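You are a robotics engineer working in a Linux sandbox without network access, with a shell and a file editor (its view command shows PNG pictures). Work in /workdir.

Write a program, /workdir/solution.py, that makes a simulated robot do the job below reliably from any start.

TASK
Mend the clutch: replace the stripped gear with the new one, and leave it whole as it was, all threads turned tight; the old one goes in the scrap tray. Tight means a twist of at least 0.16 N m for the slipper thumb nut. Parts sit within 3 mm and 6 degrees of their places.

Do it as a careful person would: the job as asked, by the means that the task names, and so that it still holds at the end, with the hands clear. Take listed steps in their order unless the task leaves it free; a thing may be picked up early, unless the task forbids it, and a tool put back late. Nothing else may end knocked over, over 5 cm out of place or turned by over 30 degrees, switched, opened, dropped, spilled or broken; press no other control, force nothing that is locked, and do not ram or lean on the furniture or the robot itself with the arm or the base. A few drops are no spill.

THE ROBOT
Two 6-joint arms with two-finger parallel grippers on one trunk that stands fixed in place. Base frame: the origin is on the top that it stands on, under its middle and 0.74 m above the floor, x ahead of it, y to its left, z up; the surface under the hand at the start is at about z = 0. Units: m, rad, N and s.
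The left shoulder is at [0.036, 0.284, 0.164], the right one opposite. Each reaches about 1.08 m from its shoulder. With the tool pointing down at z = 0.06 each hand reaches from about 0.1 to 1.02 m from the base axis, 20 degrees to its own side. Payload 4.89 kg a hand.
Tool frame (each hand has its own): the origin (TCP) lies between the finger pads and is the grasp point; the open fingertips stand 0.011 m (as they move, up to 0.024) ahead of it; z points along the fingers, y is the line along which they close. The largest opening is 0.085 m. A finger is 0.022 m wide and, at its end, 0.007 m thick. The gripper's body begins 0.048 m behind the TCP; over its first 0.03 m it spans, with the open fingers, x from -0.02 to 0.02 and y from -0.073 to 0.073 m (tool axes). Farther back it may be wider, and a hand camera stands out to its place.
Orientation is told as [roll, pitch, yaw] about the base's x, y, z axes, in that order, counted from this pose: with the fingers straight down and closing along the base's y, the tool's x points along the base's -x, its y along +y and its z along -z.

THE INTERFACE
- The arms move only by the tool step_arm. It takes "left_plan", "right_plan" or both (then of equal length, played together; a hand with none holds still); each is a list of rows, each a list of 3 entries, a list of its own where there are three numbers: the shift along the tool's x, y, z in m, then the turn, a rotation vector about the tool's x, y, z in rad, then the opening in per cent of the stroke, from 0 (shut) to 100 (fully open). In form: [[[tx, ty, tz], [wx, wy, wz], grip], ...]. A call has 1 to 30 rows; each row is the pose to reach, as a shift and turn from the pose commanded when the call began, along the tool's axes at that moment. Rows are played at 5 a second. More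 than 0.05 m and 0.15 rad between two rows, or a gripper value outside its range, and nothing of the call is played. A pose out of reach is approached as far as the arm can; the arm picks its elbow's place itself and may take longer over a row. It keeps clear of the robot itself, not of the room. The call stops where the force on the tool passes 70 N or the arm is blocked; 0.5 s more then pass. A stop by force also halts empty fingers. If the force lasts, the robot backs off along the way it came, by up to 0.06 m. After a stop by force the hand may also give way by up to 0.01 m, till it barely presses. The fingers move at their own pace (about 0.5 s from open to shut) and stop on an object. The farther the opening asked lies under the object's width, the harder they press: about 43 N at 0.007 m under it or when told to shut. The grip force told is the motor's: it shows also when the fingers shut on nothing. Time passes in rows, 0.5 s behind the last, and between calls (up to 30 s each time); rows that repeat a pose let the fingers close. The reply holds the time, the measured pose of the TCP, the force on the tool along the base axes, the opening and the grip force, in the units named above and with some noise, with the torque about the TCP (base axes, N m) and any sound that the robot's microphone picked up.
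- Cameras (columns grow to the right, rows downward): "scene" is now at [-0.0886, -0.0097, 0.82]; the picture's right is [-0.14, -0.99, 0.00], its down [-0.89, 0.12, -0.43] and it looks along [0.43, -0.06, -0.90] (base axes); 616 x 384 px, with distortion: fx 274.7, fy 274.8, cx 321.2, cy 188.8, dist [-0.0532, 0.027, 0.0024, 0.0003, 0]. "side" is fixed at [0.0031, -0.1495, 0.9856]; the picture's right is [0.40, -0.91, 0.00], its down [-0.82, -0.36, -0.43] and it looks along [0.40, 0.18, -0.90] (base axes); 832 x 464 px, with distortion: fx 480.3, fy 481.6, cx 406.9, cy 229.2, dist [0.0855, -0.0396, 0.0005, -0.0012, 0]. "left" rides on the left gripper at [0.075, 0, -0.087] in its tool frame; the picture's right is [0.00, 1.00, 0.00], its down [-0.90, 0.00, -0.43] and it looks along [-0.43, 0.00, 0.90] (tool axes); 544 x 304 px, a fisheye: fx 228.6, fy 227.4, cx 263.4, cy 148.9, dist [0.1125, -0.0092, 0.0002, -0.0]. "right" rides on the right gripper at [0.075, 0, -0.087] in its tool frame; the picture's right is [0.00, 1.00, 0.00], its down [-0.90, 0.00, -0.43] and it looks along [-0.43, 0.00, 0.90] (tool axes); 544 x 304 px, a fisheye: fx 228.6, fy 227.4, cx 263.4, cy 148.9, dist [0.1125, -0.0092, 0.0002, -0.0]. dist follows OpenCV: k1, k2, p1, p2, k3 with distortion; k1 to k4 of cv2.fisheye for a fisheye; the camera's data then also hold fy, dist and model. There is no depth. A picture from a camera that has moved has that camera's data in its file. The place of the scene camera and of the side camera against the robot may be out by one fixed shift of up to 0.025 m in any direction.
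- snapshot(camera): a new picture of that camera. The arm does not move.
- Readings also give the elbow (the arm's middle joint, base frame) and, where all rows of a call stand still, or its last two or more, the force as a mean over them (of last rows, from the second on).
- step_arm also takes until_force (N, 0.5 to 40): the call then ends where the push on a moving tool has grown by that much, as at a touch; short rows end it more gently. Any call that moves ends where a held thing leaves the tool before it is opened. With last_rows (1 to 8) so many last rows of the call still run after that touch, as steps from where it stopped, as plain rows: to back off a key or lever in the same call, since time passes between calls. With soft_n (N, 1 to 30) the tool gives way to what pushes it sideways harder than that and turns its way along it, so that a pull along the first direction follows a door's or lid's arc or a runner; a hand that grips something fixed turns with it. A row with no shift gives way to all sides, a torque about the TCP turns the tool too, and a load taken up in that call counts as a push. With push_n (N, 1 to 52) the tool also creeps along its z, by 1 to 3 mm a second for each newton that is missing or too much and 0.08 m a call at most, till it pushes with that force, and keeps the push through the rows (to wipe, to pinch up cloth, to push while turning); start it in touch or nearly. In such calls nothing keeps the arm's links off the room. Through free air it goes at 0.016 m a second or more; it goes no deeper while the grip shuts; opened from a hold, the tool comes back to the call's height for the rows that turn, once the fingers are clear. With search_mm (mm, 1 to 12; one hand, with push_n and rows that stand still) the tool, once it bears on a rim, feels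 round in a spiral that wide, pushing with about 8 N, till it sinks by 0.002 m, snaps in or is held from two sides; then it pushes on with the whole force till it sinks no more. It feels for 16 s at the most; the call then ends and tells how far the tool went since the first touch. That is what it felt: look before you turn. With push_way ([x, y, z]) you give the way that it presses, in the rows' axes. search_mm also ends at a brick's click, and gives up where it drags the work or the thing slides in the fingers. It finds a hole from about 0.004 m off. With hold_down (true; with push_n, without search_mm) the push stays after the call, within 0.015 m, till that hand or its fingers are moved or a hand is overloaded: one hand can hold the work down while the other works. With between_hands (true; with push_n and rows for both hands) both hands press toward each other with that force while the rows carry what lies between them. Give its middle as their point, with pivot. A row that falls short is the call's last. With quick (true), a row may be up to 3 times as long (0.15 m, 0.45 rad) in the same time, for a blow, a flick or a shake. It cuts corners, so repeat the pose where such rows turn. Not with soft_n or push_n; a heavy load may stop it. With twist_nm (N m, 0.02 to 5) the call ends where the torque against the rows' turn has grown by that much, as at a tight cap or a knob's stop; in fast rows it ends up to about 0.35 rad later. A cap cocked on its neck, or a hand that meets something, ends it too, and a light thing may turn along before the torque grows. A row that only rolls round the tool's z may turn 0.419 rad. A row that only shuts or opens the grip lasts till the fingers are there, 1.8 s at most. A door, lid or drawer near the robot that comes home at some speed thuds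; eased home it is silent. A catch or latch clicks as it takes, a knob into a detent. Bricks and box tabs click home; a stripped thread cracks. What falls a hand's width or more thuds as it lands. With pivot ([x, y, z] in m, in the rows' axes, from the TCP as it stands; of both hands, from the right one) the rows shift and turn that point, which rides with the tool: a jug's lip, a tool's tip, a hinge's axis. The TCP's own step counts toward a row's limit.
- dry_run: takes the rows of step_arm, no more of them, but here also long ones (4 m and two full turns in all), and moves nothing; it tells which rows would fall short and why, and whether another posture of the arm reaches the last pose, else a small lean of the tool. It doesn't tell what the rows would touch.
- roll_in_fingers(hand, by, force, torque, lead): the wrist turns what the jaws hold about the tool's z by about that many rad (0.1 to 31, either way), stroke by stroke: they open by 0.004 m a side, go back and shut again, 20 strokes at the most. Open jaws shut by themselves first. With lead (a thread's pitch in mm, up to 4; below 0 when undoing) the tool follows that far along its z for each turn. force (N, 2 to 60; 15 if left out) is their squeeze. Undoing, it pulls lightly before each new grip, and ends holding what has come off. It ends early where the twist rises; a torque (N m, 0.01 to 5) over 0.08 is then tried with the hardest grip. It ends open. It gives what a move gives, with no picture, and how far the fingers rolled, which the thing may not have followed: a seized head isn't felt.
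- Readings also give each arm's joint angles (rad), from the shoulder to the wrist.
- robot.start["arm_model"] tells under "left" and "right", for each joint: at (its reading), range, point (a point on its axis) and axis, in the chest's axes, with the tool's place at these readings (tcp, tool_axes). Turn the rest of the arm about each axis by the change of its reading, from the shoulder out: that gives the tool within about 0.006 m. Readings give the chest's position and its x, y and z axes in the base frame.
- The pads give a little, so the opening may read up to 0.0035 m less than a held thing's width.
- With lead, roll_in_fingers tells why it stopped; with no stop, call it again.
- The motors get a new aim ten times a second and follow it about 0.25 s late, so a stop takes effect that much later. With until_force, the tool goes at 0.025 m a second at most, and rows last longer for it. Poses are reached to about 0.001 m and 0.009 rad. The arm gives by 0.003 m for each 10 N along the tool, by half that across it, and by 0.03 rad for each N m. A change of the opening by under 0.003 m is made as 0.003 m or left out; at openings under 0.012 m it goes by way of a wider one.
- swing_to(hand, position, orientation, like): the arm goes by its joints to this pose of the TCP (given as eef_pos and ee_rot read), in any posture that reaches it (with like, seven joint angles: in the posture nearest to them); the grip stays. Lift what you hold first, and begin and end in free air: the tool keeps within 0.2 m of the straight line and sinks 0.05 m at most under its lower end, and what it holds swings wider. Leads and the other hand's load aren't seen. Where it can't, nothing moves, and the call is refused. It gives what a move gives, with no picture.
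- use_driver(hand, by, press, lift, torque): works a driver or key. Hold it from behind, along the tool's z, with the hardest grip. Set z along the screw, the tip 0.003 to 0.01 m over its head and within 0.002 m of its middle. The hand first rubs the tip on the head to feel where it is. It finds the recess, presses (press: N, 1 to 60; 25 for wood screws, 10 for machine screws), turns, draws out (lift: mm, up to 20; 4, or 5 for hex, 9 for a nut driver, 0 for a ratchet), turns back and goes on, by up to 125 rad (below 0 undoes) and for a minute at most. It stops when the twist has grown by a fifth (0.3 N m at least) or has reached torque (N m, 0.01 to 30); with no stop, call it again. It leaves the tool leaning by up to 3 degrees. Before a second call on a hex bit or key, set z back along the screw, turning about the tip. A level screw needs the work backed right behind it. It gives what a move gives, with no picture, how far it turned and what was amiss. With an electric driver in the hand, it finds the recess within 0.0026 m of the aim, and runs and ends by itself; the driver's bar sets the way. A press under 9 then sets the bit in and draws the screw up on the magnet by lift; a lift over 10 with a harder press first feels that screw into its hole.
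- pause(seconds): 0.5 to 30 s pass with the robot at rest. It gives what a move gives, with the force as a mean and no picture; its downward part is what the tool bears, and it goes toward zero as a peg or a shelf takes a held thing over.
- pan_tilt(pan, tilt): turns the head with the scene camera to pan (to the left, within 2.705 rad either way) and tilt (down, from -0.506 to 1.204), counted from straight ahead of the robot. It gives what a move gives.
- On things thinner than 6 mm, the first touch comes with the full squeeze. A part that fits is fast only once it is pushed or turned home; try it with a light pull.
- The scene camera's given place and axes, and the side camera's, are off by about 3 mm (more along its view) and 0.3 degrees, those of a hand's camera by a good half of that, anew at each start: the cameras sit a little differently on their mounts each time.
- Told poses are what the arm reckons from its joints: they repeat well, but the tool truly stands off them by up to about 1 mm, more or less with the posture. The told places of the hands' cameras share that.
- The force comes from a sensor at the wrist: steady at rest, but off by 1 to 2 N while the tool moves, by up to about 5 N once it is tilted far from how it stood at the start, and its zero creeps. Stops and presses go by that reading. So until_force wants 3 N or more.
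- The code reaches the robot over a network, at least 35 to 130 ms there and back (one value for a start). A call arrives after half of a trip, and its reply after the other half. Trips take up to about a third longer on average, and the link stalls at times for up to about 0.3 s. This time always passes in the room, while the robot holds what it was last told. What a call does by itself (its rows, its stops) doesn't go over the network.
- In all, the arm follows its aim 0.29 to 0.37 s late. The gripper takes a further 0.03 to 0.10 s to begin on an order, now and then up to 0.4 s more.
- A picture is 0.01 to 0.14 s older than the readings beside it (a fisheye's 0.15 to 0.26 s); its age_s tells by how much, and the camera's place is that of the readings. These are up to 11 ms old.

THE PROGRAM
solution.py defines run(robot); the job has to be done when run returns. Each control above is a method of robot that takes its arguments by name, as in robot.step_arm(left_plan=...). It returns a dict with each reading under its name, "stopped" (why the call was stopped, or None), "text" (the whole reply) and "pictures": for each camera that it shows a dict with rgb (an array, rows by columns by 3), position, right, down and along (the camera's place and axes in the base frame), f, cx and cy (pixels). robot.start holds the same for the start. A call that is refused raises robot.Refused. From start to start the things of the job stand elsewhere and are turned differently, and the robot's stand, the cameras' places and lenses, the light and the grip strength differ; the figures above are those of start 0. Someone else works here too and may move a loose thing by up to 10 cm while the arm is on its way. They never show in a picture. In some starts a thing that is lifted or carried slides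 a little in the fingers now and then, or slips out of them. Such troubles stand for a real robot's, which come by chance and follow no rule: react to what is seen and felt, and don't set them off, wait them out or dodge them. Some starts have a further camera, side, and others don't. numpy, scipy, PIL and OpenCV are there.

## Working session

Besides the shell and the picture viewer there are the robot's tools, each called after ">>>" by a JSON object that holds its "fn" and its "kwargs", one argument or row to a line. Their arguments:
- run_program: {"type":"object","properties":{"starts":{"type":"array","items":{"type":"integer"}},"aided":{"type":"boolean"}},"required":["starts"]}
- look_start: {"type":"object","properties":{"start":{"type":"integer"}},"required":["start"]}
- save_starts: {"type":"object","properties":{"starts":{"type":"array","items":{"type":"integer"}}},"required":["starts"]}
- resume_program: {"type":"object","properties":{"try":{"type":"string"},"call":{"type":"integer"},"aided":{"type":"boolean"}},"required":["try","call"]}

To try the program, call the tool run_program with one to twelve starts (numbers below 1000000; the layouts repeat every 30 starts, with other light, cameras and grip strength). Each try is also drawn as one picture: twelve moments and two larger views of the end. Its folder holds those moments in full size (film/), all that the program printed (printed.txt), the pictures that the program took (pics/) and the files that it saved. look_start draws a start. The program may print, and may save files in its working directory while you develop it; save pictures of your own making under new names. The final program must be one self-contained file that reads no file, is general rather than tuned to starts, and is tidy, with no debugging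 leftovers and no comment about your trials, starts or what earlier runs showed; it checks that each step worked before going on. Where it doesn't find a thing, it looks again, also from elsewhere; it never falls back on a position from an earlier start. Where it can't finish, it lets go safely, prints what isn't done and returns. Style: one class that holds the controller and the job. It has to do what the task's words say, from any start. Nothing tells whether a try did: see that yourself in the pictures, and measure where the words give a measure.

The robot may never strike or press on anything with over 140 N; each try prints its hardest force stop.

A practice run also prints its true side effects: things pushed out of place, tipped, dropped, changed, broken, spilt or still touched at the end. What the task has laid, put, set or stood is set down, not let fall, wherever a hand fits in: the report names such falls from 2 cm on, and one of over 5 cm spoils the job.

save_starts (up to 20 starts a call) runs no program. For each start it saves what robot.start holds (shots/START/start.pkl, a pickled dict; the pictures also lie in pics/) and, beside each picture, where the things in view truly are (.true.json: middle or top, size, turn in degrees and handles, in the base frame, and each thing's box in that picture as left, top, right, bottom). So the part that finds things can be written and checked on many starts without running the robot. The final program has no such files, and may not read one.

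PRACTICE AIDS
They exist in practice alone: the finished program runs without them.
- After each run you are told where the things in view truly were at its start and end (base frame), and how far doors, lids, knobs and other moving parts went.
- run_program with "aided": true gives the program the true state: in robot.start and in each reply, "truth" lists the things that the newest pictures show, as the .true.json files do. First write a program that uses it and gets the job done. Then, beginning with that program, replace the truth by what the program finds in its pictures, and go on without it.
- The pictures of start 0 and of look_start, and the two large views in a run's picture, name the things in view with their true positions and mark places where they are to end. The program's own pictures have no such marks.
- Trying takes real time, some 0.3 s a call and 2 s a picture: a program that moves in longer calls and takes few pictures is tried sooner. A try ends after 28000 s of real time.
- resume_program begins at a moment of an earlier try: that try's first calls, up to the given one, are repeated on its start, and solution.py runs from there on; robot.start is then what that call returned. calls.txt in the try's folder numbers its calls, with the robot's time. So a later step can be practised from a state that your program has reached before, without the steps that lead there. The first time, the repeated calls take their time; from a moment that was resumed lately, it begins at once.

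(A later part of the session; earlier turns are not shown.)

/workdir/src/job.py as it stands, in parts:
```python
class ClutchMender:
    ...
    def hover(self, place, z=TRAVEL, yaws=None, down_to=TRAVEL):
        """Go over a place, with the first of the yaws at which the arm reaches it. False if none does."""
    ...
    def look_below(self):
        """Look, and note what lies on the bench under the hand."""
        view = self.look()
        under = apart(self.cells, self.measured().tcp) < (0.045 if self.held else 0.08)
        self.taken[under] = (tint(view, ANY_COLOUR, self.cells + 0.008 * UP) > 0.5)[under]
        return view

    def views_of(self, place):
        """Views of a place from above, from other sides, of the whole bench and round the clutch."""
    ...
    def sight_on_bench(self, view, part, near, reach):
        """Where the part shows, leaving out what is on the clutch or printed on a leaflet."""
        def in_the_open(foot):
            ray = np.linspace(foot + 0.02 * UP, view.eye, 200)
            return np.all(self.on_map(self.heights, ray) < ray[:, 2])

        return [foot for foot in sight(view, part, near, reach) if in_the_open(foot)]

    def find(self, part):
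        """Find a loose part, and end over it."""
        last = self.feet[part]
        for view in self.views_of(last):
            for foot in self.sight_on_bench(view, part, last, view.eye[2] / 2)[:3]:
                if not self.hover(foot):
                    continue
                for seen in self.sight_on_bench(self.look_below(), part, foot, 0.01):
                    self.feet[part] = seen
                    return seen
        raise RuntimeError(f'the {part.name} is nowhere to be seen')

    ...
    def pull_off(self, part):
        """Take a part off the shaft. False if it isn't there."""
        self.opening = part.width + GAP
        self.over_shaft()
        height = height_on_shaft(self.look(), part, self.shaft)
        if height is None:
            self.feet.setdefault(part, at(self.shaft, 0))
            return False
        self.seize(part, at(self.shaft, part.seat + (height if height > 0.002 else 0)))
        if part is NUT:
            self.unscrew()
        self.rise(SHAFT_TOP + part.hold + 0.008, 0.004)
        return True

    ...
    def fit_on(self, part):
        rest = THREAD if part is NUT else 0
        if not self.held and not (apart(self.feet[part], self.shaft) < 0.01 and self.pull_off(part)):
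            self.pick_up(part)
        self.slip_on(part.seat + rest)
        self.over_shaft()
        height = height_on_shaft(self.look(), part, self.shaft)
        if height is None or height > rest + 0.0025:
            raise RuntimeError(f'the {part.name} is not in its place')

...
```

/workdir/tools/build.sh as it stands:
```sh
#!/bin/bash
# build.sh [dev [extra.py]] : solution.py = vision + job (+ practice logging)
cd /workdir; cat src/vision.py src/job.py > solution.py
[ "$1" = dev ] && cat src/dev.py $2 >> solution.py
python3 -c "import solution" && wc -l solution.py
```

>>> {"fn": "run_program", "kwargs": {
  "starts": [2,19,14,18],
  "aided": true
}}

```text
start 2: the program ran to its end; ended at 759 s after 298 calls; force stops 0; side effects: none; picture: runs/016_start2/film.png
truly, at the start (base frame, m): new gear middle [0.261, 0.185, 0.02], turned -101.0 degrees; pressure plate middle [0.24, 0.0, 0.093], turned -90.0 degrees; slipper coil middle [0.24, 0.0, 0.107], turned -90.0 degrees; slipper thumb nut middle [0.24, 0.0, 0.121], turned -90.0 degrees; stripped gear middle [0.24, 0.0, 0.083], turned -90.0 degrees; scrap tray top [0.332, -0.17, 0.004], turned -90.0 degrees; buggy wheel middle [0.6, -0.32, 0.013], turned 90.0 degrees; leaflet middle [0.533, 0.059, 0.133], turned -92.0 degrees; scrap tray middle [0.332, -0.17, 0.012], turned -90.0 degrees; buggy wheel middle [0.615, -0.4, 0.013], turned 115.0 degrees; buggy wheel middle [0.53, -0.43, 0.013], turned 165.0 degrees; leaflet middle [0.519, 0.51, 0.133], turned -90.0 degrees; buggy wheel middle [0.59, -0.48, 0.013], turned 140.0 degrees; short green coil middle [0.323, 0.359, 0.042], turned -90.0 degrees; rod end middle [0.323, 0.305, 0.027], turned -90.0 degrees
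truly, at the end (base frame, m): new gear middle [0.24, 0.001, 0.083], turned -102.0 degrees; pressure plate middle [0.24, 0.0, 0.093], turned -90.0 degrees; slipper coil middle [0.24, 0.0, 0.107], turned -90.0 degrees; slipper thumb nut middle [0.24, 0.0, 0.121], turned -93.0 degrees; stripped gear middle [0.334, -0.17, 0.008], turned -90.0 degrees; scrap tray top [0.332, -0.17, 0.004], turned -90.0 degrees
Trouble: the coil is not in its place. The clutch is mended.

start 19: the program ran to its end; ended at 718 s after 289 calls; force stops 0; side effects: none; picture: runs/016_start19/film.png
truly, at the start (base frame, m): new gear middle [0.194, 0.146, 0.02], turned -115.0 degrees; pressure plate middle [0.14, -0.05, 0.093], turned -90.0 degrees; slipper coil middle [0.14, -0.05, 0.107], turned -90.0 degrees; slipper thumb nut middle [0.14, -0.05, 0.121], turned -90.0 degrees; stripped gear middle [0.14, -0.05, 0.083], turned -90.0 degrees; scrap tray top [0.232, -0.22, 0.004], turned -90.0 degrees; leaflet middle [0.464, -0.096, 0.133], turned -94.0 degrees; buggy wheel middle [0.5, -0.37, 0.013], turned 90.0 degrees; buggy wheel middle [0.515, -0.45, 0.013], turned 115.0 degrees; gear board middle [0.234, 0.128, 0.011], turned -115.0 degrees; buggy wheel middle [0.43, -0.48, 0.013], turned 165.0 degrees; rod end middle [0.223, 0.255, 0.027], turned -90.0 degrees
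truly, at the end (base frame, m): new gear middle [0.14, -0.05, 0.083], turned -115.0 degrees; pressure plate middle [0.14, -0.05, 0.093], turned -71.0 degrees; slipper coil middle [0.14, -0.05, 0.107], turned -75.0 degrees; slipper thumb nut middle [0.14, -0.05, 0.121], turned -92.0 degrees; stripped gear middle [0.231, -0.22, 0.008], turned -90.0 degrees; scrap tray top [0.232, -0.22, 0.004], turned -90.0 degrees; leaflet middle [0.464, -0.096, 0.133], turned -94.0 degrees
Trouble: the pressure plate has moved. The clutch is mended.

start 14: the program ran to its end; ended at 715 s after 275 calls; force stops 0; side effects: none; picture: runs/016_start14/film.png
truly, at the start (base frame, m): new gear middle [0.299, 0.164, 0.02], turned -116.0 degrees; pressure plate middle [0.24, 0.05, 0.093], turned -90.0 degrees; slipper coil middle [0.24, 0.05, 0.107], turned -90.0 degrees; slipper thumb nut middle [0.24, 0.05, 0.121], turned -90.0 degrees; stripped gear middle [0.24, 0.05, 0.083], turned -90.0 degrees; scrap tray top [0.332, -0.12, 0.004], turned -90.0 degrees; leaflet middle [0.519, 0.56, 0.133], turned -90.0 degrees; leaflet middle [0.555, 0.044, 0.133], turned -90.0 degrees; buggy wheel middle [0.6, -0.27, 0.013], turned 90.0 degrees; buggy wheel middle [0.615, -0.35, 0.013], turned 115.0 degrees; scrap tray middle [0.332, -0.12, 0.012], turned -90.0 degrees; buggy wheel middle [0.53, -0.38, 0.013], turned 165.0 degrees; short green coil middle [0.323, 0.409, 0.042], turned -90.0 degrees; rod end middle [0.323, 0.355, 0.027], turned -90.0 degrees; buggy wheel middle [0.59, -0.43, 0.013], turned 140.0 degrees
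truly, at the end (base frame, m): new gear middle [0.24, 0.05, 0.083], turned -104.0 degrees; pressure plate middle [0.24, 0.05, 0.093], turned -76.0 degrees; slipper coil middle [0.24, 0.05, 0.107], turned -90.0 degrees; slipper thumb nut middle [0.24, 0.05, 0.121], turned -96.0 degrees; stripped gear middle [0.333, -0.12, 0.008], turned -89.0 degrees; scrap tray top [0.332, -0.12, 0.004], turned -90.0 degrees
The clutch is mended.

start 18: the program ran to its end; ended at 761 s after 274 calls; force stops 0; side effects: none; picture: runs/016_start18/film.png
truly, at the start (base frame, m): new gear middle [0.103, 0.104, 0.02], turned -52.0 degrees; pressure plate middle [0.24, 0.05, 0.093], turned -90.0 degrees; slipper coil middle [0.24, 0.05, 0.107], turned -90.0 degrees; slipper thumb nut middle [0.24, 0.05, 0.121], turned -90.0 degrees; stripped gear middle [0.24, 0.05, 0.083], turned -90.0 degrees; scrap tray top [0.332, -0.12, 0.004], turned -90.0 degrees; leaflet middle [0.519, 0.56, 0.133], turned -90.0 degrees; short green coil middle [0.323, 0.409, 0.042], turned -90.0 degrees; rod end middle [0.323, 0.355, 0.027], turned -90.0 degrees; leaflet middle [0.537, 0.087, 0.133], turned -96.0 degrees; buggy wheel middle [0.6, -0.27, 0.013], turned 90.0 degrees; peg board middle [0.285, 0.382, 0.01], turned -90.0 degrees; spring cup middle [0.251, 0.355, 0.019], turned -90.0 degrees; preload collar middle [0.251, 0.409, 0.013], turned -90.0 degrees; buggy wheel middle [0.615, -0.35, 0.013], turned 115.0 degrees; buggy wheel middle [0.53, -0.38, 0.013], turned 165.0 degrees
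truly, at the end (base frame, m): new gear middle [0.24, 0.05, 0.083], turned -44.0 degrees; pressure plate middle [0.24, 0.05, 0.093], turned -74.0 degrees; slipper coil middle [0.24, 0.05, 0.107], turned -89.0 degrees; slipper thumb nut middle [0.24, 0.05, 0.121], turned -97.0 degrees; stripped gear middle [0.333, -0.121, 0.008], turned -90.0 degrees; scrap tray top [0.332, -0.12, 0.004], turned -90.0 degrees
The clutch is mended.
```

```bash
cd /workdir; cut -c1-230 runs/016_start2/log.txt
```

```text
27 sight view thumb nut [0.242 0.    0.115] 0.0100 -> [[ 0.2416 -0.0004  0.115 ]] 
27 sight view thumb nut [0.242 0.    0.115] 0.0100 -> [[0.241  0.0001 0.115 ]] 
27 sight view thumb nut [0.242 0.    0.115] 0.0100 -> [[0.2407 0.0001 0.115 ]] 
27 sight view thumb nut [0.242 0.    0.115] 0.0100 -> [[ 0.239 -0.     0.115]] 
27 sight view thumb nut [0.242 0.    0.115] 0.0100 -> [[0.2401 0.0009 0.115 ]] 
27 calibrate [view view view view] [[ 0.2416 -0.0004  0.115 ] [0.241  0.0001 0.115 ] [0.2407 0.0001 0.115 ] [ 0.239 -0.     0.115]] -> [[0.24   0.0001] [-0.0002 -0.0007 -0.0016 -0.0013] 0.2320] 
27 find_tray view [0.24   0.0001] 0.5000 -> [ 0.3342 -0.1691] 
27 sight view new gear [0.24   0.0001 0.016 ] 0.4000 -> [[0.2612 0.1867 0.016 ] [ 0.4941 -0.0739  0.016 ]] 
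27 map_bench view view -> None shaft [0.24   0.0001] yaw 1.56 mount [-0.0002 -0.0007 -0.0016 -0.0013 -0.0013 -0.0019] tray [ 0.3342 -0.1691] new [0.2612 0.1867 0.016 ]
32 height_on_shaft view thumb nut [0.24   0.0001] -> 0.0006 
34 lower 0.1410 -> False | tcp [0.24, 0.0, 0.1404] F [0.0, 0.2, 0.2] w 0.0404
35 seize thumb nut [0.24   0.0001 0.115 ] -> None | tcp [0.2398, 0.0, 0.1404] F [-0.2, 0.3, 0.1] w 0.0248 in_hand [-0.0001 -0.      0.0254] [([0.24, 0.0, 0.121], -90.0, 0)]
    36 roll_in_fingers fingers rolled: -14.486 t 117.0
36 roll -1 ->  | tcp [0.2395, 0.0001, 0.1425] F [-0.2, -0.1, -0.1] w 0.038
    37 roll_in_fingers fingers rolled: -12.566 t 180.0
37 roll -1 ->  | tcp [0.2398, -0.0, 0.1447] F [0.2, 0.3, 0.4] w 0.038
    38 roll_in_fingers fingers rolled: -12.566 | stopped: it has come off its thread and is still held t 242.3
38 roll -1 -> it has come off its thread and is still held | tcp [0.2396, -0.0001, 0.1515] F [-0.2, 0.2, -0.6] w 0.0248
39 free_yaws thumb nut [ 0.332  -0.0539  0.    ] -> [2.1904 2.5046 2.8188 3.1329] 
45 lower 0.0404 5 0.0050 -> False | tcp [0.3319, -0.0537, 0.0407] F [0.0, 0.5, -0.1] w 0.0248
46 lower 0.0194 3 -> True | tcp [0.3318, -0.0536, 0.0256] F [-0.4, 0.2, 0.4] w 0.0248
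49 park -> None  in_hand [-0.0001 -0.      0.0254] []
53 sight view thumb nut [ 0.3318 -0.0535  0.    ] 0.1346 -> [[ 0.3328 -0.0539  0.    ]] 
57 sight view thumb nut [ 0.3328 -0.0539  0.    ] 0.0100 -> [[ 0.3326 -0.0538  0.    ]] 
57 find thumb nut -> [ 0.3326 -0.0538  0.    ] 
61 height_on_shaft view coil [0.24   0.0001] -> 0 
63 lower 0.1260 -> False | tcp [0.2397, 0.0004, 0.1259] F [-0.5, 0.2, 0.1] w 0.03
64 seize coil [0.24   0.0001 0.099 ] -> None | tcp [0.2397, 0.0004, 0.1258] F [-0.4, 0.3, 0.3] w 0.0148 in_hand [ 0.0004 -0.      0.0268] [([0.24, 0.0, 0.107], -90.0, 0)]
65 free_yaws coil [0.34   0.0121 0.    ] -> [2.5046 2.8188 3.1329 2.1904] 
71 lower 0.0418 5 0.0050 -> False | tcp [0.3399, 0.012, 0.0417] F [-0.1, 0.6, 0.4] w 0.0148
72 lower 0.0208 3 -> True | tcp [0.3401, 0.0121, 0.0268] F [-0.4, 0.2, 0.7] w 0.0148
75 park -> None  in_hand [ 0.0004 -0.      0.0268] []
79 sight view coil [0.3404 0.0119 0.    ] 0.1346 -> [[0.3408 0.0118 0.    ]] 
83 sight view coil [0.3408 0.0118 0.    ] 0.0100 -> [[0.3407 0.0118 0.    ]] 
83 find coil -> [0.3407 0.0118 0.    ] 
87 height_on_shaft view pressure plate [0.24   0.0001] -> 0.0003 
89 lower 0.1160 -> False | tcp [0.2395, 0.0002, 0.1164] F [-0.6, 0.3, 0.3] w 0.0328
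90 seize pressure plate [0.24   0.0001 0.087 ] -> None | tcp [0.2395, 0.0002, 0.1164] F [-0.7, -0.1, 0.5] w 0.018 in_hand [ 0.0001 -0.      0.0294] [([0.24, 0.0, 0.093], -90.0, 0)]
91 free_yaws pressure plate [0.33   0.0701 0.    ] -> [ 2.8188  3.1329  2.5046 -0.637 ] 
97 lower 0.0444 5 0.0050 -> False | tcp [0.33, 0.07, 0.0444] F [-0.2, 0.2, -0.2] w 0.018
98 lower 0.0234 3 -> True | tcp [0.3297, 0.0703, 0.0293] F [-0.2, 0.2, 0.9] w 0.018
101 park -> None  in_hand [ 0.0001 -0.      0.0294] []
105 sight view pressure plate [0.3298 0.0703 0.    ] 0.1343 -> [[0.3307 0.0701 0.    ]] 
109 sight view pressure plate [0.3307 0.0701 0.    ] 0.0100 -> [[0.3307 0.0699 0.    ]] 
109 find pressure plate -> [0.3307 0.0699 0.    ] 
113 height_on_shaft view stripped gear [0.24   0.0001] -> 0.0001 
115 lower 0.1010 -> False | tcp [0.2396, 0.0004, 0.1016] F [-0.3, 0.1, 0.2] w 0.066
116 seize stripped gear [0.24   0.0001 0.079 ] -> None | tcp [0.2396, 0.0003, 0.1016] F [-0.4, 0.0, 0.4] w 0.0512 in_hand [ 0.0003 -0.      0.0226] [([0.24, 0.0, 0.083], -90.0, 0)]
122 find_tray view [ 0.3342 -0.1691] 0.2000 -> [ 0.3332 -0.1701] 
125 lower 0.0416 5 0.0050 -> False | tcp [0.3331, -0.1697, 0.0415] F [-0.5, 0.4, 0.1] w 0.0512
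126 lower 0.0206 3 -> True | tcp [0.3335, -0.1698, 0.0266] F [0.0, -0.3, 0.8] w 0.0512
133 find_tray view [ 0.3332 -0.1701] 0.2000 -> [ 0.3322 -0.1701] 
133 sight view stripped gear [ 0.3322 -0.1701  0.004 ] 0.0350 -> [[ 0.3339 -0.1703  0.004 ]] 
137 sight view new gear [0.2612 0.1867 0.016 ] 0.1347 -> [[0.261  0.1852 0.016 ]] 
141 sight view new gear [0.261  0.1852 0.016 ] 0.0100 -> [[0.2609 0.1852 0.016 ]] 
141 find new gear -> [0.2609 0.1852 0.016 ] 
141 free_yaws new gear [0.2609 0.1852 0.016 ] -> [1.5621 1.248  1.8763 0.9338] 
144 lower 0.0780 6 0.0050 -> False | tcp [0.261, 0.1851, 0.0783] F [-0.6, 0.2, 0.1] w 0.0664
146 sight view new gear [0.2609 0.1852 0.016 ] 0.0080 -> [[0.2607 0.1854 0.016 ]] 
150 lower 0.0380 -> False | tcp [0.2605, 0.1855, 0.0379] F [-0.7, -0.4, 0.4] w 0.0664
151 seize new gear [0.2607 0.1854 0.016 ] -> None | tcp [0.2605, 0.1854, 0.038] F [-0.7, -0.3, 0.4] w 0.0504 in_hand [-0.0001 -0.      0.022 ] [([0.261, 0.185, 0.02], -102.0, 0)]
157 in-hand fit new gear [-0.35 -0.    0.  ] 1.0
160 lower 0.0970 -> True | tcp [0.2401, 0.0007, 0.1007] F [-0.6, -0.1, 0.8] w 0.0504
163 slip_on 0.0790 -> None  in_hand [-0.0001 -0.      0.022 ] []
167 height_on_shaft view new gear [0.24   0.0001] -> 0.0018 
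171 sight view pressure plate [0.3307 0.0699 0.    ] 0.1345 -> [[0.3303 0.0701 0.    ]] 
175 sight view pressure plate [0.3303 0.0701 0.    ] 0.0100 -> [[0.3303 0.0701 0.    ]] 
175 find pressure plate -> [0.3303 0.0701 0.    ] 
175 free_yaws pressure plate [0.3303 0.0701 0.    ] -> [ 2.8188  3.1329  2.5046 -0.637 ] 
178 lower 0.0690 6 0.0050 -> False | tcp [0.3302, 0.0705, 0.0695] F [-0.2, -0.2, 0.2] w 0.0328
180 sight view pressure plate [0.3303 0.0701 0.    ] 0.0080 -> [[0.3302 0.0703 0.    ]] 
182 lower 0.0290 -> False | tcp [0.3298, 0.0705, 0.0297] F [-0.4, 0.2, 0.0] w 0.0328
183 seize pressure plate [0.3302 0.0703 0.    ] -> None | tcp [0.3298, 0.0705, 0.0296] F [-0.6, 0.4, 0.2] w 0.018 in_hand [ 0.0004 -0.      0.0296] [([0.33, 0.071, 0.006], -18.0, 0)]
189 in-hand fit pressure plate [-0.68  0.    0.  ] 1.0
193 lower 0.1126 -> True | tcp [0.2401, 0.0003, 0.1165] F [-0.2, 0.4, 1.0] w 0.018
196 slip_on 0.0870 -> None  in_hand [ 0.0004 -0.      0.0296] []
200 height_on_shaft view pressure plate [0.24   0.0001] -> 0.0007 
204 sight view coil [0.3407 0.0118 0.    ] 0.1345 -> [[0.3406 0.0121 0.    ]] 
208 sight view coil [0.3406 0.0121 0.    ] 0.0100 -> [[0.3407 0.0121 0.    ]] 
208 find coil -> [0.3407 0.0121 0.    ] 
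208 free_yaws coil [0.3407 0.0121 0.    ] -> [2.5046 2.8188 3.1329 2.1904] 
211 lower 0.0670 6 0.0050 -> False | tcp [0.3407, 0.0123, 0.0674] F [-0.5, 0.0, 0.4] w 0.03
213 sight view coil [0.3407 0.0121 0.    ] 0.0080 -> [[0.3404 0.0123 0.    ]] 
215 lower 0.0270 -> False | tcp [0.3398, 0.0122, 0.0265] F [-0.9, 0.0, 0.1] w 0.03
216 seize coil [0.3404 0.0123 0.    ] -> None | tcp [0.3397, 0.0121, 0.0265] F [-0.9, 0.1, 0.3] w 0.0148 in_hand [ 0.0005 -0.      0.0265] [([0.34, 0.012, 0.008], -36.0, 0)]
222 in-hand fit coil [-0.45  0.    0.  ] 1.0
224 lower 0.1215 -> True | tcp [0.2399, 0.0004, 0.1254] F [-0.4, 0.4, 0.7] w 0.0148
227 slip_on 0.0990 -> None  in_hand [ 0.0005 -0.      0.0265] []
231 height_on_shaft view coil [0.24   0.0001] -> 0.0025 
Trouble: the coil is not in its place.
235 height_on_shaft view coil [0.24   0.0001] -> 0.0021 
237 lower 0.1281 -> False | tcp [0.2399, 0.0004, 0.1276] F [-1.0, -0.1, 0.1] w 0.0296
238 seize coil [0.24   0.0001 0.1011] -> None | tcp [0.2399, 0.0004, 0.1277] F [-0.6, -0.1, 0.1] w 0.0148 in_hand [ 0.0003 -0.      0.0266] [([0.24, 0.0, 0.107], -90.0, 0)]
244 in-hand fit coil [1.15 0.   0.  ] 0.67
246 lower 0.1216 -> True | tcp [0.2402, 0.0002, 0.1279] F [-0.6, 0.6, 0.9] w 0.0148
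249 slip_on 0.0990 -> None  in_hand [ 0.0003 -0.      0.0266] []
253 height_on_shaft view coil [0.24   0.0001] -> 0.0004 
257 sight view thumb nut [ 0.3326 -0.0538  0.    ] 0.1349 -> [[ 0.3328 -0.0537  0.    ]] 
261 sight view thumb nut [ 0.3328 -0.0537  0.    ] 0.0100 -> [[ 0.3329 -0.0537  0.    ]] 
261 find thumb nut -> [ 0.3329 -0.0537  0.    ] 
261 free_yaws thumb nut [ 0.3329 -0.0537  0.    ] -> [2.1904 2.5046 2.8188 3.1329] 
264 lower 0.0660 6 0.0050 -> False | tcp [0.3326, -0.0536, 0.0658] F [-0.6, 0.3, 0.2] w 0.0396
266 sight view thumb nut [ 0.3329 -0.0537  0.    ] 0.0080 -> [[ 0.3323 -0.0538  0.    ]] 
268 lower 0.0260 -> False | tcp [0.3319, -0.0536, 0.0259] F [-0.6, -0.1, 0.6] w 0.0396
269 seize thumb nut [ 0.3323 -0.0538  0.    ] -> None | tcp [0.3319, -0.0537, 0.0259] F [-0.4, -0.1, 0.4] w 0.0248 in_hand [ 0.0002 -0.      0.0259] [([0.332, -0.054, 0.006], -55.0, 0)]
275 in-hand fit thumb nut [ 0.11 -0.    0.  ] 1.0
277 lower 0.1429 -> True | tcp [0.24, 0.0006, 0.1472] F [0.0, 0.2, 0.4] w 0.0248
280 slip_on 0.1210 -> None  in_hand [ 0.0002 -0.      0.0259] []
284 height_on_shaft view thumb nut [0.24   0.0001] -> 0.0066 
    288 roll_in_fingers fingers rolled: 19.024 t 654.4
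    288 MOVED slipper thumb nut [0.24, 0.0, 0.127] -> [0.24, 0.0, 0.124] -100.0 0 t 654.4 hand [0.2398, -0.0001, 0.1426]
288 roll 1 ->  | tcp [0.2398, -0.0001, 0.1426] F [-0.6, -0.2, -0.3] w 0.038
    289 roll_in_fingers fingers rolled: 15.708 t 717.8
    289 MOVED slipper thumb nut [0.24, 0.0, 0.124] -> [0.24, 0.0, 0.121] 80.0 0 t 717.8 hand [0.2401, -0.0005, 0.1395]
289 roll 1 ->  | tcp [0.2401, -0.0005, 0.1395] F [-0.9, 0.0, -0.4] w 0.0376
    290 roll_in_fingers fingers rolled: 2.653 | stopped: the twist at the wrist rose to the torque asked for t 745.0
290 roll 1 -> the twist at the wrist rose to the torque asked for | tcp [0.2402, -0.0003, 0.1379] F [-0.5, -0.1, 0.0] w 0.0376
296 height_on_shaft view thumb nut [0.24   0.0001] -> 0.0008 
296 screw_on thumb nut -> None  in_hand [ 0.0002 -0.      0.0259] [([0.24, 0.0, 0.121], -93.0, 0)]
The clutch is mended.
END new gear [0.24, 0.001, 0.083] -102.0 0
END pressure plate [0.24, 0.0, 0.093] -90.0 0
END slipper coil [0.24, 0.0, 0.107] -90.0 0
END slipper thumb nut [0.24, 0.0, 0.121] -93.0 0
END stripped gear [0.334, -0.17, 0.008] -90.0 0
CLOCK 759.3 calls 298
```

```bash
cd /workdir && python3 - <<'E'
s=open('src/job.py').read()
s=s.replace("height > rest + 0.0025","height > rest + 0.005").replace("(height if height > 0.002 else 0)","(height if height > 0.004 else 0)")
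s=s.replace('''        last = self.feet[part]
        for view in self.views_of(last):
            for foot in self.sight_on_bench(view, part, last, view.eye[2] / 2)[:3]:
                if not self.hover(foot):
                    continue
                for seen in self.sight_on_bench(self.look_below(), part, foot, 0.01):
                    self.feet[part] = seen
                    return seen
''','''        def guesses():
            yield last
            for view in self.views_of(last):
                yield from self.sight_on_bench(view, part, last, view.eye[2] / 2)[:3]

        last = self.feet[part]
        for guess in guesses():
            if self.hover(guess):
                for foot in self.sight_on_bench(self.look_below(), part, guess, 0.02):
                    self.feet[part] = foot
                    return foot
''')
open('src/job.py','w').write(s)
E
tools/build.sh dev; cat > tools/sum.sh <<'E'
#!/bin/bash
cd /workdir; for d in "$@"; do echo "== $d $(tail -1 $d/log.txt)"; grep -E "INHAND|MOVED|Trouble|Not done|Traceback|Error|feel_for_hole|sound|heard|thud" $d/log.txt | grep -v "MOVED slipper thumb nut \[.*0.12.\] -> \[.*0.12.\] [-0-9.]* [0-3] " | cut -c1-190 | head -${N:-14}; done
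E
chmod +x tools/sum.sh; tools/sum.sh runs/016*
```

```text
805 solution.py
== runs/016_start14 CLOCK 715.0 calls 275
    192 INHAND pressure plate [-0.5  0.3 23.6  0. ] -> [-1.5  0.2 21.1  0. ] t 460.6
192 feel_for_hole -> None | tcp [0.2398, 0.0483, 0.1141] F [0.9, 1.0, -0.2] w 0.0169
== runs/016_start18 CLOCK 761.2 calls 274
    192 INHAND pressure plate [-0.1 -0.1 23.4  0. ] -> [ 0.3 -0.  21.3  0. ] t 495.4
192 feel_for_hole -> None | tcp [0.24, 0.0491, 0.1143] F [-0.9, 1.7, -0.1] w 0.0168
== runs/016_start19 CLOCK 717.5 calls 289
    178 MOVED pressure plate [0.223, -0.122, 0.006] -> [0.281, -0.104, 0.006] -72.0 0 t 427.8 hand [0.2224, -0.1222, 0.0684]
Trouble: the pressure plate has moved.
== runs/016_start2 CLOCK 759.3 calls 298
Trouble: the coil is not in its place.
```

>>> {"fn": "run_program", "kwargs": {
  "starts": [17,20,21,22,23,24,25,26,27,28,29,40],
  "aided": true
}}

```text
start 17: the program ran to its end; ended at 173 s after 127 calls; force stops 0; side effects: none; picture: runs/017_start17/film.png
truly, at the start (base frame, m): new gear middle [0.214, 0.163, 0.02], turned -69.0 degrees; pressure plate middle [0.24, 0.0, 0.093], turned -90.0 degrees; slipper coil middle [0.24, 0.0, 0.107], turned -90.0 degrees; slipper thumb nut middle [0.24, 0.0, 0.121], turned -90.0 degrees; stripped gear middle [0.24, 0.0, 0.083], turned -90.0 degrees; scrap tray top [0.332, -0.17, 0.004], turned -90.0 degrees; leaflet middle [0.554, 0.031, 0.133], turned -93.0 degrees; rod end middle [0.323, 0.305, 0.027], turned -90.0 degrees; short green coil middle [0.323, 0.359, 0.042], turned -90.0 degrees; leaflet middle [0.519, 0.51, 0.133], turned -90.0 degrees; buggy wheel middle [0.6, -0.32, 0.013], turned 90.0 degrees; scrap tray middle [0.332, -0.17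, 0.012], turned -90.0 degrees
truly, at the end (base frame, m): new gear middle [0.214, 0.163, 0.02], turned -69.0 degrees; pressure plate middle [0.24, 0.0, 0.093], turned -90.0 degrees; slipper coil middle [0.24, 0.0, 0.107], turned -90.0 degrees; slipper thumb nut middle [0.24, 0.0, 0.121], turned -90.0 degrees; stripped gear middle [0.24, 0.0, 0.083], turned -90.0 degrees; scrap tray top [0.332, -0.17, 0.004], turned -90.0 degrees
Trouble: the clutch is nowhere to be seen. Trouble: the clutch is nowhere to be seen. Trouble: a place is out of reach. Trouble: the nut does not show on the shaft. Trouble: a place is out of reach. Trouble: the nut does not show on the shaft. Not done: find the clutch, take off the thumb nut, take off the coil, take off the pressur

start 20: the program ran to its end; ended at 723 s after 246 calls; force stops 0; side effects: none; picture: runs/017_start20/film.png
truly, at the start (base frame, m): new gear middle [0.238, 0.159, 0.02], turned -121.0 degrees; pressure plate middle [0.24, 0.0, 0.093], turned -90.0 degrees; slipper coil middle [0.24, 0.0, 0.107], turned -90.0 degrees; slipper thumb nut middle [0.24, 0.0, 0.121], turned -90.0 degrees; stripped gear middle [0.24, 0.0, 0.083], turned -90.0 degrees; scrap tray top [0.332, -0.17, 0.004], turned -90.0 degrees; leaflet middle [0.552, 0.072, 0.133], turned -90.0 degrees; buggy wheel middle [0.6, -0.32, 0.013], turned 90.0 degrees; buggy wheel middle [0.53, -0.43, 0.013], turned 165.0 degrees; buggy wheel middle [0.615, -0.4, 0.013], turned 115.0 degrees; scrap tray middle [0.332, -0.17, 0.012], turned -90.0 degrees; rod end middle [0.323, 0.305, 0.027], turned -90.0 degrees; buggy wheel middle [0.59, -0.48, 0.013], turned 140.0 degrees
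truly, at the end (base frame, m): new gear middle [0.24, 0.0, 0.083], turned -121.0 degrees; pressure plate middle [0.24, 0.0, 0.093], turned -83.0 degrees; slipper coil middle [0.24, 0.0, 0.107], turned -80.0 degrees; slipper thumb nut middle [0.24, 0.0, 0.121], turned -99.0 degrees; stripped gear middle [0.332, -0.17, 0.008], turned -86.0 degrees; scrap tray top [0.332, -0.17, 0.004], turned -90.0 degrees
The clutch is mended.

start 21: the program ran to its end; ended at 703 s after 245 calls; force stops 0; side effects: none; picture: runs/017_start21/film.png
truly, at the start (base frame, m): new gear middle [0.22, 0.194, 0.02], turned -123.0 degrees; pressure plate middle [0.19, 0.05, 0.093], turned -90.0 degrees; slipper coil middle [0.19, 0.05, 0.107], turned -90.0 degrees; slipper thumb nut middle [0.19, 0.05, 0.121], turned -90.0 degrees; stripped gear middle [0.19, 0.05, 0.083], turned -90.0 degrees; scrap tray top [0.282, -0.12, 0.004], turned -90.0 degrees; leaflet middle [0.519, 0.04, 0.133], turned -87.0 degrees; buggy wheel middle [0.55, -0.27, 0.013], turned 90.0 degrees; leaflet middle [0.469, 0.56, 0.133], turned -90.0 degrees; short green coil middle [0.273, 0.409, 0.042], turned -90.0 degrees; rod end middle [0.273, 0.355, 0.027], turned -90.0 degrees; buggy wheel middle [0.565, -0.35, 0.013], turned 115.0 degrees
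truly, at the end (base frame, m): new gear middle [0.19, 0.05, 0.083], turned -123.0 degrees; pressure plate middle [0.19, 0.05, 0.093], turned -97.0 degrees; slipper coil middle [0.19, 0.051, 0.107], turned -88.0 degrees; slipper thumb nut middle [0.19, 0.05, 0.121], turned -92.0 degrees; stripped gear middle [0.285, -0.12, 0.008], turned -90.0 degrees; scrap tray top [0.282, -0.12, 0.004], turned -90.0 degrees
The clutch is mended.

start 22: the program ran to its end; ended at 678 s after 248 calls; force stops 0; side effects: none; picture: runs/017_start22/film.png
truly, at the start (base frame, m): new gear middle [0.184, 0.084, 0.02], turned -62.0 degrees; pressure plate middle [0.24, -0.05, 0.093], turned -90.0 degrees; slipper coil middle [0.24, -0.05, 0.107], turned -90.0 degrees; slipper thumb nut middle [0.24, -0.05, 0.121], turned -90.0 degrees; stripped gear middle [0.24, -0.05, 0.083], turned -90.0 degrees; scrap tray top [0.332, -0.22, 0.004], turned -90.0 degrees; leaflet middle [0.558, 0.02, 0.133], turned -87.0 degrees; buggy wheel middle [0.6, -0.37, 0.013], turned 90.0 degrees; buggy wheel middle [0.53, -0.48, 0.013], turned 165.0 degrees; buggy wheel middle [0.615, -0.45, 0.013], turned 115.0 degrees; buggy wheel middle [0.59, -0.53, 0.013], turned 140.0 degrees; scrap tray middle [0.332, -0.22, 0.012], turned -90.0 degrees; rod end middle [0.323, 0.255, 0.027], turned -90.0 degrees; short green coil middle [0.323, 0.309, 0.042], turned -90.0 degrees; leaflet middle [0.519, 0.46, 0.133], turned -90.0 degrees
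truly, at the end (base frame, m): new gear middle [0.24, -0.05, 0.083], turned -61.0 degrees; pressure plate middle [0.241, -0.05, 0.093], turned -90.0 degrees; slipper coil middle [0.24, -0.05, 0.107], turned -89.0 degrees; slipper thumb nut middle [0.24, -0.05, 0.121], turned -93.0 degrees; stripped gear middle [0.332, -0.22, 0.008], turned -90.0 degrees; scrap tray top [0.332, -0.22, 0.004], turned -90.0 degrees
The clutch is mended.

start 23: the program ran to its end; ended at 708 s after 246 calls; force stops 0; side effects: none; picture: runs/017_start23/film.png
truly, at the start (base frame, m): new gear middle [0.242, 0.194, 0.02], turned -79.0 degrees; pressure plate middle [0.24, 0.0, 0.093], turned -90.0 degrees; slipper coil middle [0.24, 0.0, 0.107], turned -90.0 degrees; slipper thumb nut middle [0.24, 0.0, 0.121], turned -90.0 degrees; stripped gear middle [0.24, 0.0, 0.083], turned -90.0 degrees; scrap tray top [0.332, -0.17, 0.004], turned -90.0 degrees; leaflet middle [0.567, 0.05, 0.133], turned -85.0 degrees; leaflet middle [0.519, 0.51, 0.133], turned -90.0 degrees; short green coil middle [0.323, 0.359, 0.042], turned -90.0 degrees; buggy wheel middle [0.6, -0.32, 0.013], turned 90.0 degrees; rod end middle [0.323, 0.305, 0.027], turned -90.0 degrees; scrap tray middle [0.332, -0.17, 0.012], turned -90.0 degrees; buggy wheel middle [0.615, -0.4, 0.013], turned 115.0 degrees
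truly, at the end (base frame, m): new gear middle [0.24, 0.0, 0.083], turned -85.0 degrees; pressure plate middle [0.24, 0.0, 0.093], turned -86.0 degrees; slipper coil middle [0.24, 0.0, 0.107], turned -89.0 degrees; slipper thumb nut middle [0.24, 0.0, 0.121], turned -93.0 degrees; stripped gear middle [0.333, -0.169, 0.008], turned -85.0 degrees; scrap tray top [0.332, -0.17, 0.004], turned -90.0 degrees
The clutch is mended.

start 24: the program ran to its end; ended at 687 s after 246 calls; force stops 0; side effects: none; picture: runs/017_start24/film.png
truly, at the start (base frame, m): new gear middle [0.163, 0.208, 0.02], turned -108.0 degrees; pressure plate middle [0.24, 0.0, 0.093], turned -90.0 degrees; slipper coil middle [0.24, 0.0, 0.107], turned -90.0 degrees; slipper thumb nut middle [0.24, 0.0, 0.121], turned -90.0 degrees; stripped gear middle [0.24, 0.0, 0.083], turned -90.0 degrees; scrap tray top [0.332, -0.17, 0.004], turned -90.0 degrees; leaflet middle [0.56, 0.003, 0.133], turned -82.0 degrees; leaflet middle [0.519, 0.51, 0.133], turned -90.0 degrees; buggy wheel middle [0.6, -0.32, 0.013], turned 90.0 degrees; scrap tray middle [0.332, -0.17, 0.012], turned -90.0 degrees; short green coil middle [0.323, 0.359, 0.042], turned -90.0 degrees; buggy wheel middle [0.615, -0.4, 0.013], turned 115.0 degrees; rod end middle [0.323, 0.305, 0.027], turned -90.0 degrees; buggy wheel middle [0.53, -0.43, 0.013], turned 165.0 degrees
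truly, at the end (base frame, m): new gear middle [0.24, 0.0, 0.083], turned -108.0 degrees; pressure plate middle [0.24, 0.0, 0.093], turned -90.0 degrees; slipper coil middle [0.24, 0.001, 0.107], turned -90.0 degrees; slipper thumb nut middle [0.24, 0.0, 0.121], turned -86.0 degrees; stripped gear middle [0.333, -0.169, 0.008], turned -90.0 degrees; scrap tray top [0.332, -0.17, 0.004], turned -90.0 degrees
The clutch is mended.

start 25: the program ran to its end; ended at 174 s after 117 calls; force stops 0; side effects: none; picture: runs/017_start25/film.png
truly, at the start (base frame, m): new gear middle [0.186, 0.172, 0.02], turned -90.0 degrees; pressure plate middle [0.24, 0.0, 0.093], turned -90.0 degrees; slipper coil middle [0.24, 0.0, 0.107], turned -90.0 degrees; slipper thumb nut middle [0.24, 0.0, 0.121], turned -90.0 degrees; stripped gear middle [0.24, 0.0, 0.083], turned -90.0 degrees; scrap tray top [0.332, -0.17, 0.004], turned -90.0 degrees; leaflet middle [0.524, -0.02, 0.133], turned -89.0 degrees; leaflet middle [0.519, 0.51, 0.133], turned -90.0 degrees; buggy wheel middle [0.6, -0.32, 0.013], turned 90.0 degrees; short green coil middle [0.323, 0.359, 0.042], turned -90.0 degrees; rod end middle [0.323, 0.305, 0.027], turned -90.0 degrees; scrap tray middle [0.332, -0.17, 0.012], turned -90.0 degrees; buggy wheel middle [0.615, -0.4, 0.013], turned 115.0 degrees; buggy wheel middle [0.53, -0.43, 0.013], turned 165.0 degrees
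truly, at the end (base frame, m): new gear middle [0.186, 0.172, 0.02], turned -90.0 degrees; pressure plate middle [0.24, 0.0, 0.093], turned -90.0 degrees; slipper thumb nut middle [0.24, 0.0, 0.121], turned -90.0 degrees; stripped gear middle [0.24, 0.0, 0.083], turned -90.0 degrees; scrap tray top [0.332, -0.17, 0.004], turned -90.0 degrees; leaflet middle [0.524, -0.02, 0.133], turned -89.0 degrees
Trouble: the nut does not show on the shaft. Trouble: a place is out of reach. Trouble: the nut does not show on the shaft. Trouble: a place is out of reach. Trouble: the nut does not show on the shaft. Trouble: the nut does not show on the shaft. Not done: find the clutch, take off the thumb nut, take off the coil, take off the pressur

start 26: the program ran to its end; ended at 711 s after 247 calls; force stops 0; side effects: none; picture: runs/017_start26/film.png
truly, at the start (base frame, m): new gear middle [0.235, 0.171, 0.02], turned -119.0 degrees; pressure plate middle [0.24, 0.0, 0.093], turned -90.0 degrees; slipper coil middle [0.24, 0.0, 0.107], turned -90.0 degrees; slipper thumb nut middle [0.24, 0.0, 0.121], turned -90.0 degrees; stripped gear middle [0.24, 0.0, 0.083], turned -90.0 degrees; scrap tray top [0.332, -0.17, 0.004], turned -90.0 degrees; leaflet middle [0.552, -0.001, 0.133], turned -94.0 degrees; buggy wheel middle [0.6, -0.32, 0.013], turned 90.0 degrees; buggy wheel middle [0.53, -0.43, 0.013], turned 165.0 degrees; buggy wheel middle [0.615, -0.4, 0.013], turned 115.0 degrees; scrap tray middle [0.332, -0.17, 0.012], turned -90.0 degrees; buggy wheel middle [0.59, -0.48, 0.013], turned 140.0 degrees; rod end middle [0.323, 0.305, 0.027], turned -90.0 degrees; short green coil middle [0.323, 0.359, 0.042], turned -90.0 degrees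; leaflet middle [0.519, 0.51, 0.133], turned -90.0 degrees
truly, at the end (base frame, m): new gear middle [0.24, 0.0, 0.083], turned -119.0 degrees; pressure plate middle [0.24, 0.0, 0.093], turned -90.0 degrees; slipper coil middle [0.24, 0.0, 0.107], turned -89.0 degrees; slipper thumb nut middle [0.24, 0.0, 0.121], turned -96.0 degrees; stripped gear middle [0.333, -0.169, 0.008], turned -90.0 degrees; scrap tray top [0.332, -0.17, 0.004], turned -90.0 degrees
The clutch is mended.

start 27: the program ran to its end; ended at 690 s after 242 calls; force stops 0; side effects: none; picture: runs/017_start27/film.png
truly, at the start (base frame, m): new gear middle [0.201, 0.144, 0.02], turned -73.0 degrees; pressure plate middle [0.24, 0.0, 0.093], turned -90.0 degrees; slipper coil middle [0.24, 0.0, 0.107], turned -90.0 degrees; slipper thumb nut middle [0.24, 0.0, 0.121], turned -90.0 degrees; stripped gear middle [0.24, 0.0, 0.083], turned -90.0 degrees; scrap tray top [0.332, -0.17, 0.004], turned -90.0 degrees; leaflet middle [0.556, 0.033, 0.133], turned -97.0 degrees; buggy wheel middle [0.6, -0.32, 0.013], turned 90.0 degrees; buggy wheel middle [0.615, -0.4, 0.013], turned 115.0 degrees; buggy wheel middle [0.53, -0.43, 0.013], turned 165.0 degrees; buggy wheel middle [0.59, -0.48, 0.013], turned 140.0 degrees; rod end middle [0.323, 0.305, 0.027], turned -90.0 degrees; short green coil middle [0.323, 0.359, 0.042], turned -90.0 degrees; leaflet middle [0.519, 0.51, 0.133], turned -90.0 degrees; peg board middle [0.285, 0.332, 0.01], turned -90.0 degrees; spring cup middle [0.251, 0.305, 0.019], turned -90.0 degrees
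truly, at the end (base frame, m): new gear middle [0.24, 0.0, 0.083], turned -76.0 degrees; pressure plate middle [0.24, 0.0, 0.093], turned -84.0 degrees; slipper coil middle [0.239, 0.0, 0.107], turned -90.0 degrees; slipper thumb nut middle [0.24, 0.0, 0.121], turned -94.0 degrees; stripped gear middle [0.332, -0.171, 0.008], turned -83.0 degrees; scrap tray top [0.332, -0.17, 0.004], turned -90.0 degrees
The clutch is mended.

start 28: the program ran to its end; ended at 688 s after 251 calls; force stops 0; side effects: none; picture: runs/017_start28/film.png
truly, at the start (base frame, m): new gear middle [0.089, 0.136, 0.02], turned -54.0 degrees; pressure plate middle [0.24, 0.0, 0.093], turned -90.0 degrees; slipper coil middle [0.24, 0.0, 0.107], turned -90.0 degrees; slipper thumb nut middle [0.24, 0.0, 0.121], turned -90.0 degrees; stripped gear middle [0.24, 0.0, 0.083], turned -90.0 degrees; scrap tray top [0.332, -0.17, 0.004], turned -90.0 degrees; buggy wheel middle [0.6, -0.32, 0.013], turned 90.0 degrees; buggy wheel middle [0.615, -0.4, 0.013], turned 115.0 degrees; leaflet middle [0.557, -0.009, 0.133], turned -85.0 degrees; buggy wheel middle [0.53, -0.43, 0.013], turned 165.0 degrees; buggy wheel middle [0.59, -0.48, 0.013], turned 140.0 degrees; leaflet middle [0.519, 0.51, 0.133], turned -90.0 degrees; scrap tray middle [0.332, -0.17, 0.012], turned -90.0 degrees; rod end middle [0.323, 0.305, 0.027], turned -90.0 degrees; short green coil middle [0.323, 0.359, 0.042], turned -90.0 degrees
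truly, at the end (base frame, m): new gear middle [0.24, 0.0, 0.083], turned -52.0 degrees; pressure plate middle [0.24, 0.0, 0.093], turned -90.0 degrees; slipper coil middle [0.241, -0.001, 0.107], turned 165.0 degrees; slipper thumb nut middle [0.24, 0.0, 0.121], turned -89.0 degrees; stripped gear middle [0.333, -0.17, 0.008], turned -90.0 degrees; scrap tray top [0.332, -0.17, 0.004], turned -90.0 degrees
Trouble: the coil slipped out of the fingers. The clutch is mended.

start 29: the program ran to its end; ended at 716 s after 247 calls; force stops 0; side effects: none; picture: runs/017_start29/film.png
truly, at the start (base frame, m): new gear middle [0.173, 0.17, 0.02], turned -108.0 degrees; pressure plate middle [0.19, 0.0, 0.093], turned -90.0 degrees; slipper coil middle [0.19, 0.0, 0.107], turned -90.0 degrees; slipper thumb nut middle [0.19, 0.0, 0.121], turned -90.0 degrees; stripped gear middle [0.19, 0.0, 0.083], turned -90.0 degrees; scrap tray top [0.282, -0.17, 0.004], turned -90.0 degrees; leaflet middle [0.49, 0.015, 0.133], turned -98.0 degrees; buggy wheel middle [0.55, -0.32, 0.013], turned 90.0 degrees; leaflet middle [0.469, 0.51, 0.133], turned -90.0 degrees; rod end middle [0.273, 0.305, 0.027], turned -90.0 degrees; short green coil middle [0.273, 0.359, 0.042], turned -90.0 degrees; buggy wheel middle [0.565, -0.4, 0.013], turned 115.0 degrees; scrap tray middle [0.282, -0.17, 0.012], turned -90.0 degrees; buggy wheel middle [0.48, -0.43, 0.013], turned 165.0 degrees; peg board middle [0.235, 0.332, 0.01], turned -90.0 degrees; gear board middle [0.215, 0.156, 0.011], turned -108.0 degrees
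truly, at the end (base frame, m): new gear middle [0.19, 0.001, 0.083], turned -109.0 degrees; pressure plate middle [0.19, 0.0, 0.093], turned -89.0 degrees; slipper coil middle [0.191, 0.0, 0.107], turned -88.0 degrees; slipper thumb nut middle [0.19, 0.0, 0.121], turned -95.0 degrees; stripped gear middle [0.282, -0.17, 0.008], turned -89.0 degrees; scrap tray top [0.282, -0.17, 0.004], turned -90.0 degrees
The clutch is mended.

start 40: the program ran to its end; ended at 708 s after 244 calls; force stops 0; side effects: none; picture: runs/017_start40/film.png
truly, at the start (base frame, m): new gear middle [0.065, 0.199, 0.02], turned -74.0 degrees; pressure plate middle [0.19, 0.1, 0.093], turned -90.0 degrees; slipper coil middle [0.19, 0.1, 0.107], turned -90.0 degrees; slipper thumb nut middle [0.19, 0.1, 0.121], turned -90.0 degrees; stripped gear middle [0.19, 0.1, 0.083], turned -90.0 degrees; scrap tray top [0.282, -0.07, 0.004], turned -90.0 degrees; leaflet middle [0.488, 0.065, 0.133], turned -84.0 degrees; leaflet middle [0.469, 0.61, 0.133], turned -90.0 degrees; scrap tray middle [0.282, -0.07, 0.012], turned -90.0 degrees; short green coil middle [0.273, 0.459, 0.042], turned -90.0 degrees
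truly, at the end (base frame, m): new gear middle [0.19, 0.1, 0.083], turned -74.0 degrees; pressure plate middle [0.19, 0.1, 0.093], turned -90.0 degrees; slipper coil middle [0.19, 0.1, 0.107], turned -90.0 degrees; slipper thumb nut middle [0.19, 0.1, 0.121], turned -112.0 degrees; stripped gear middle [0.282, -0.069, 0.008], turned -90.0 degrees; scrap tray top [0.282, -0.07, 0.004], turned -90.0 degrees
The clutch is mended.
```

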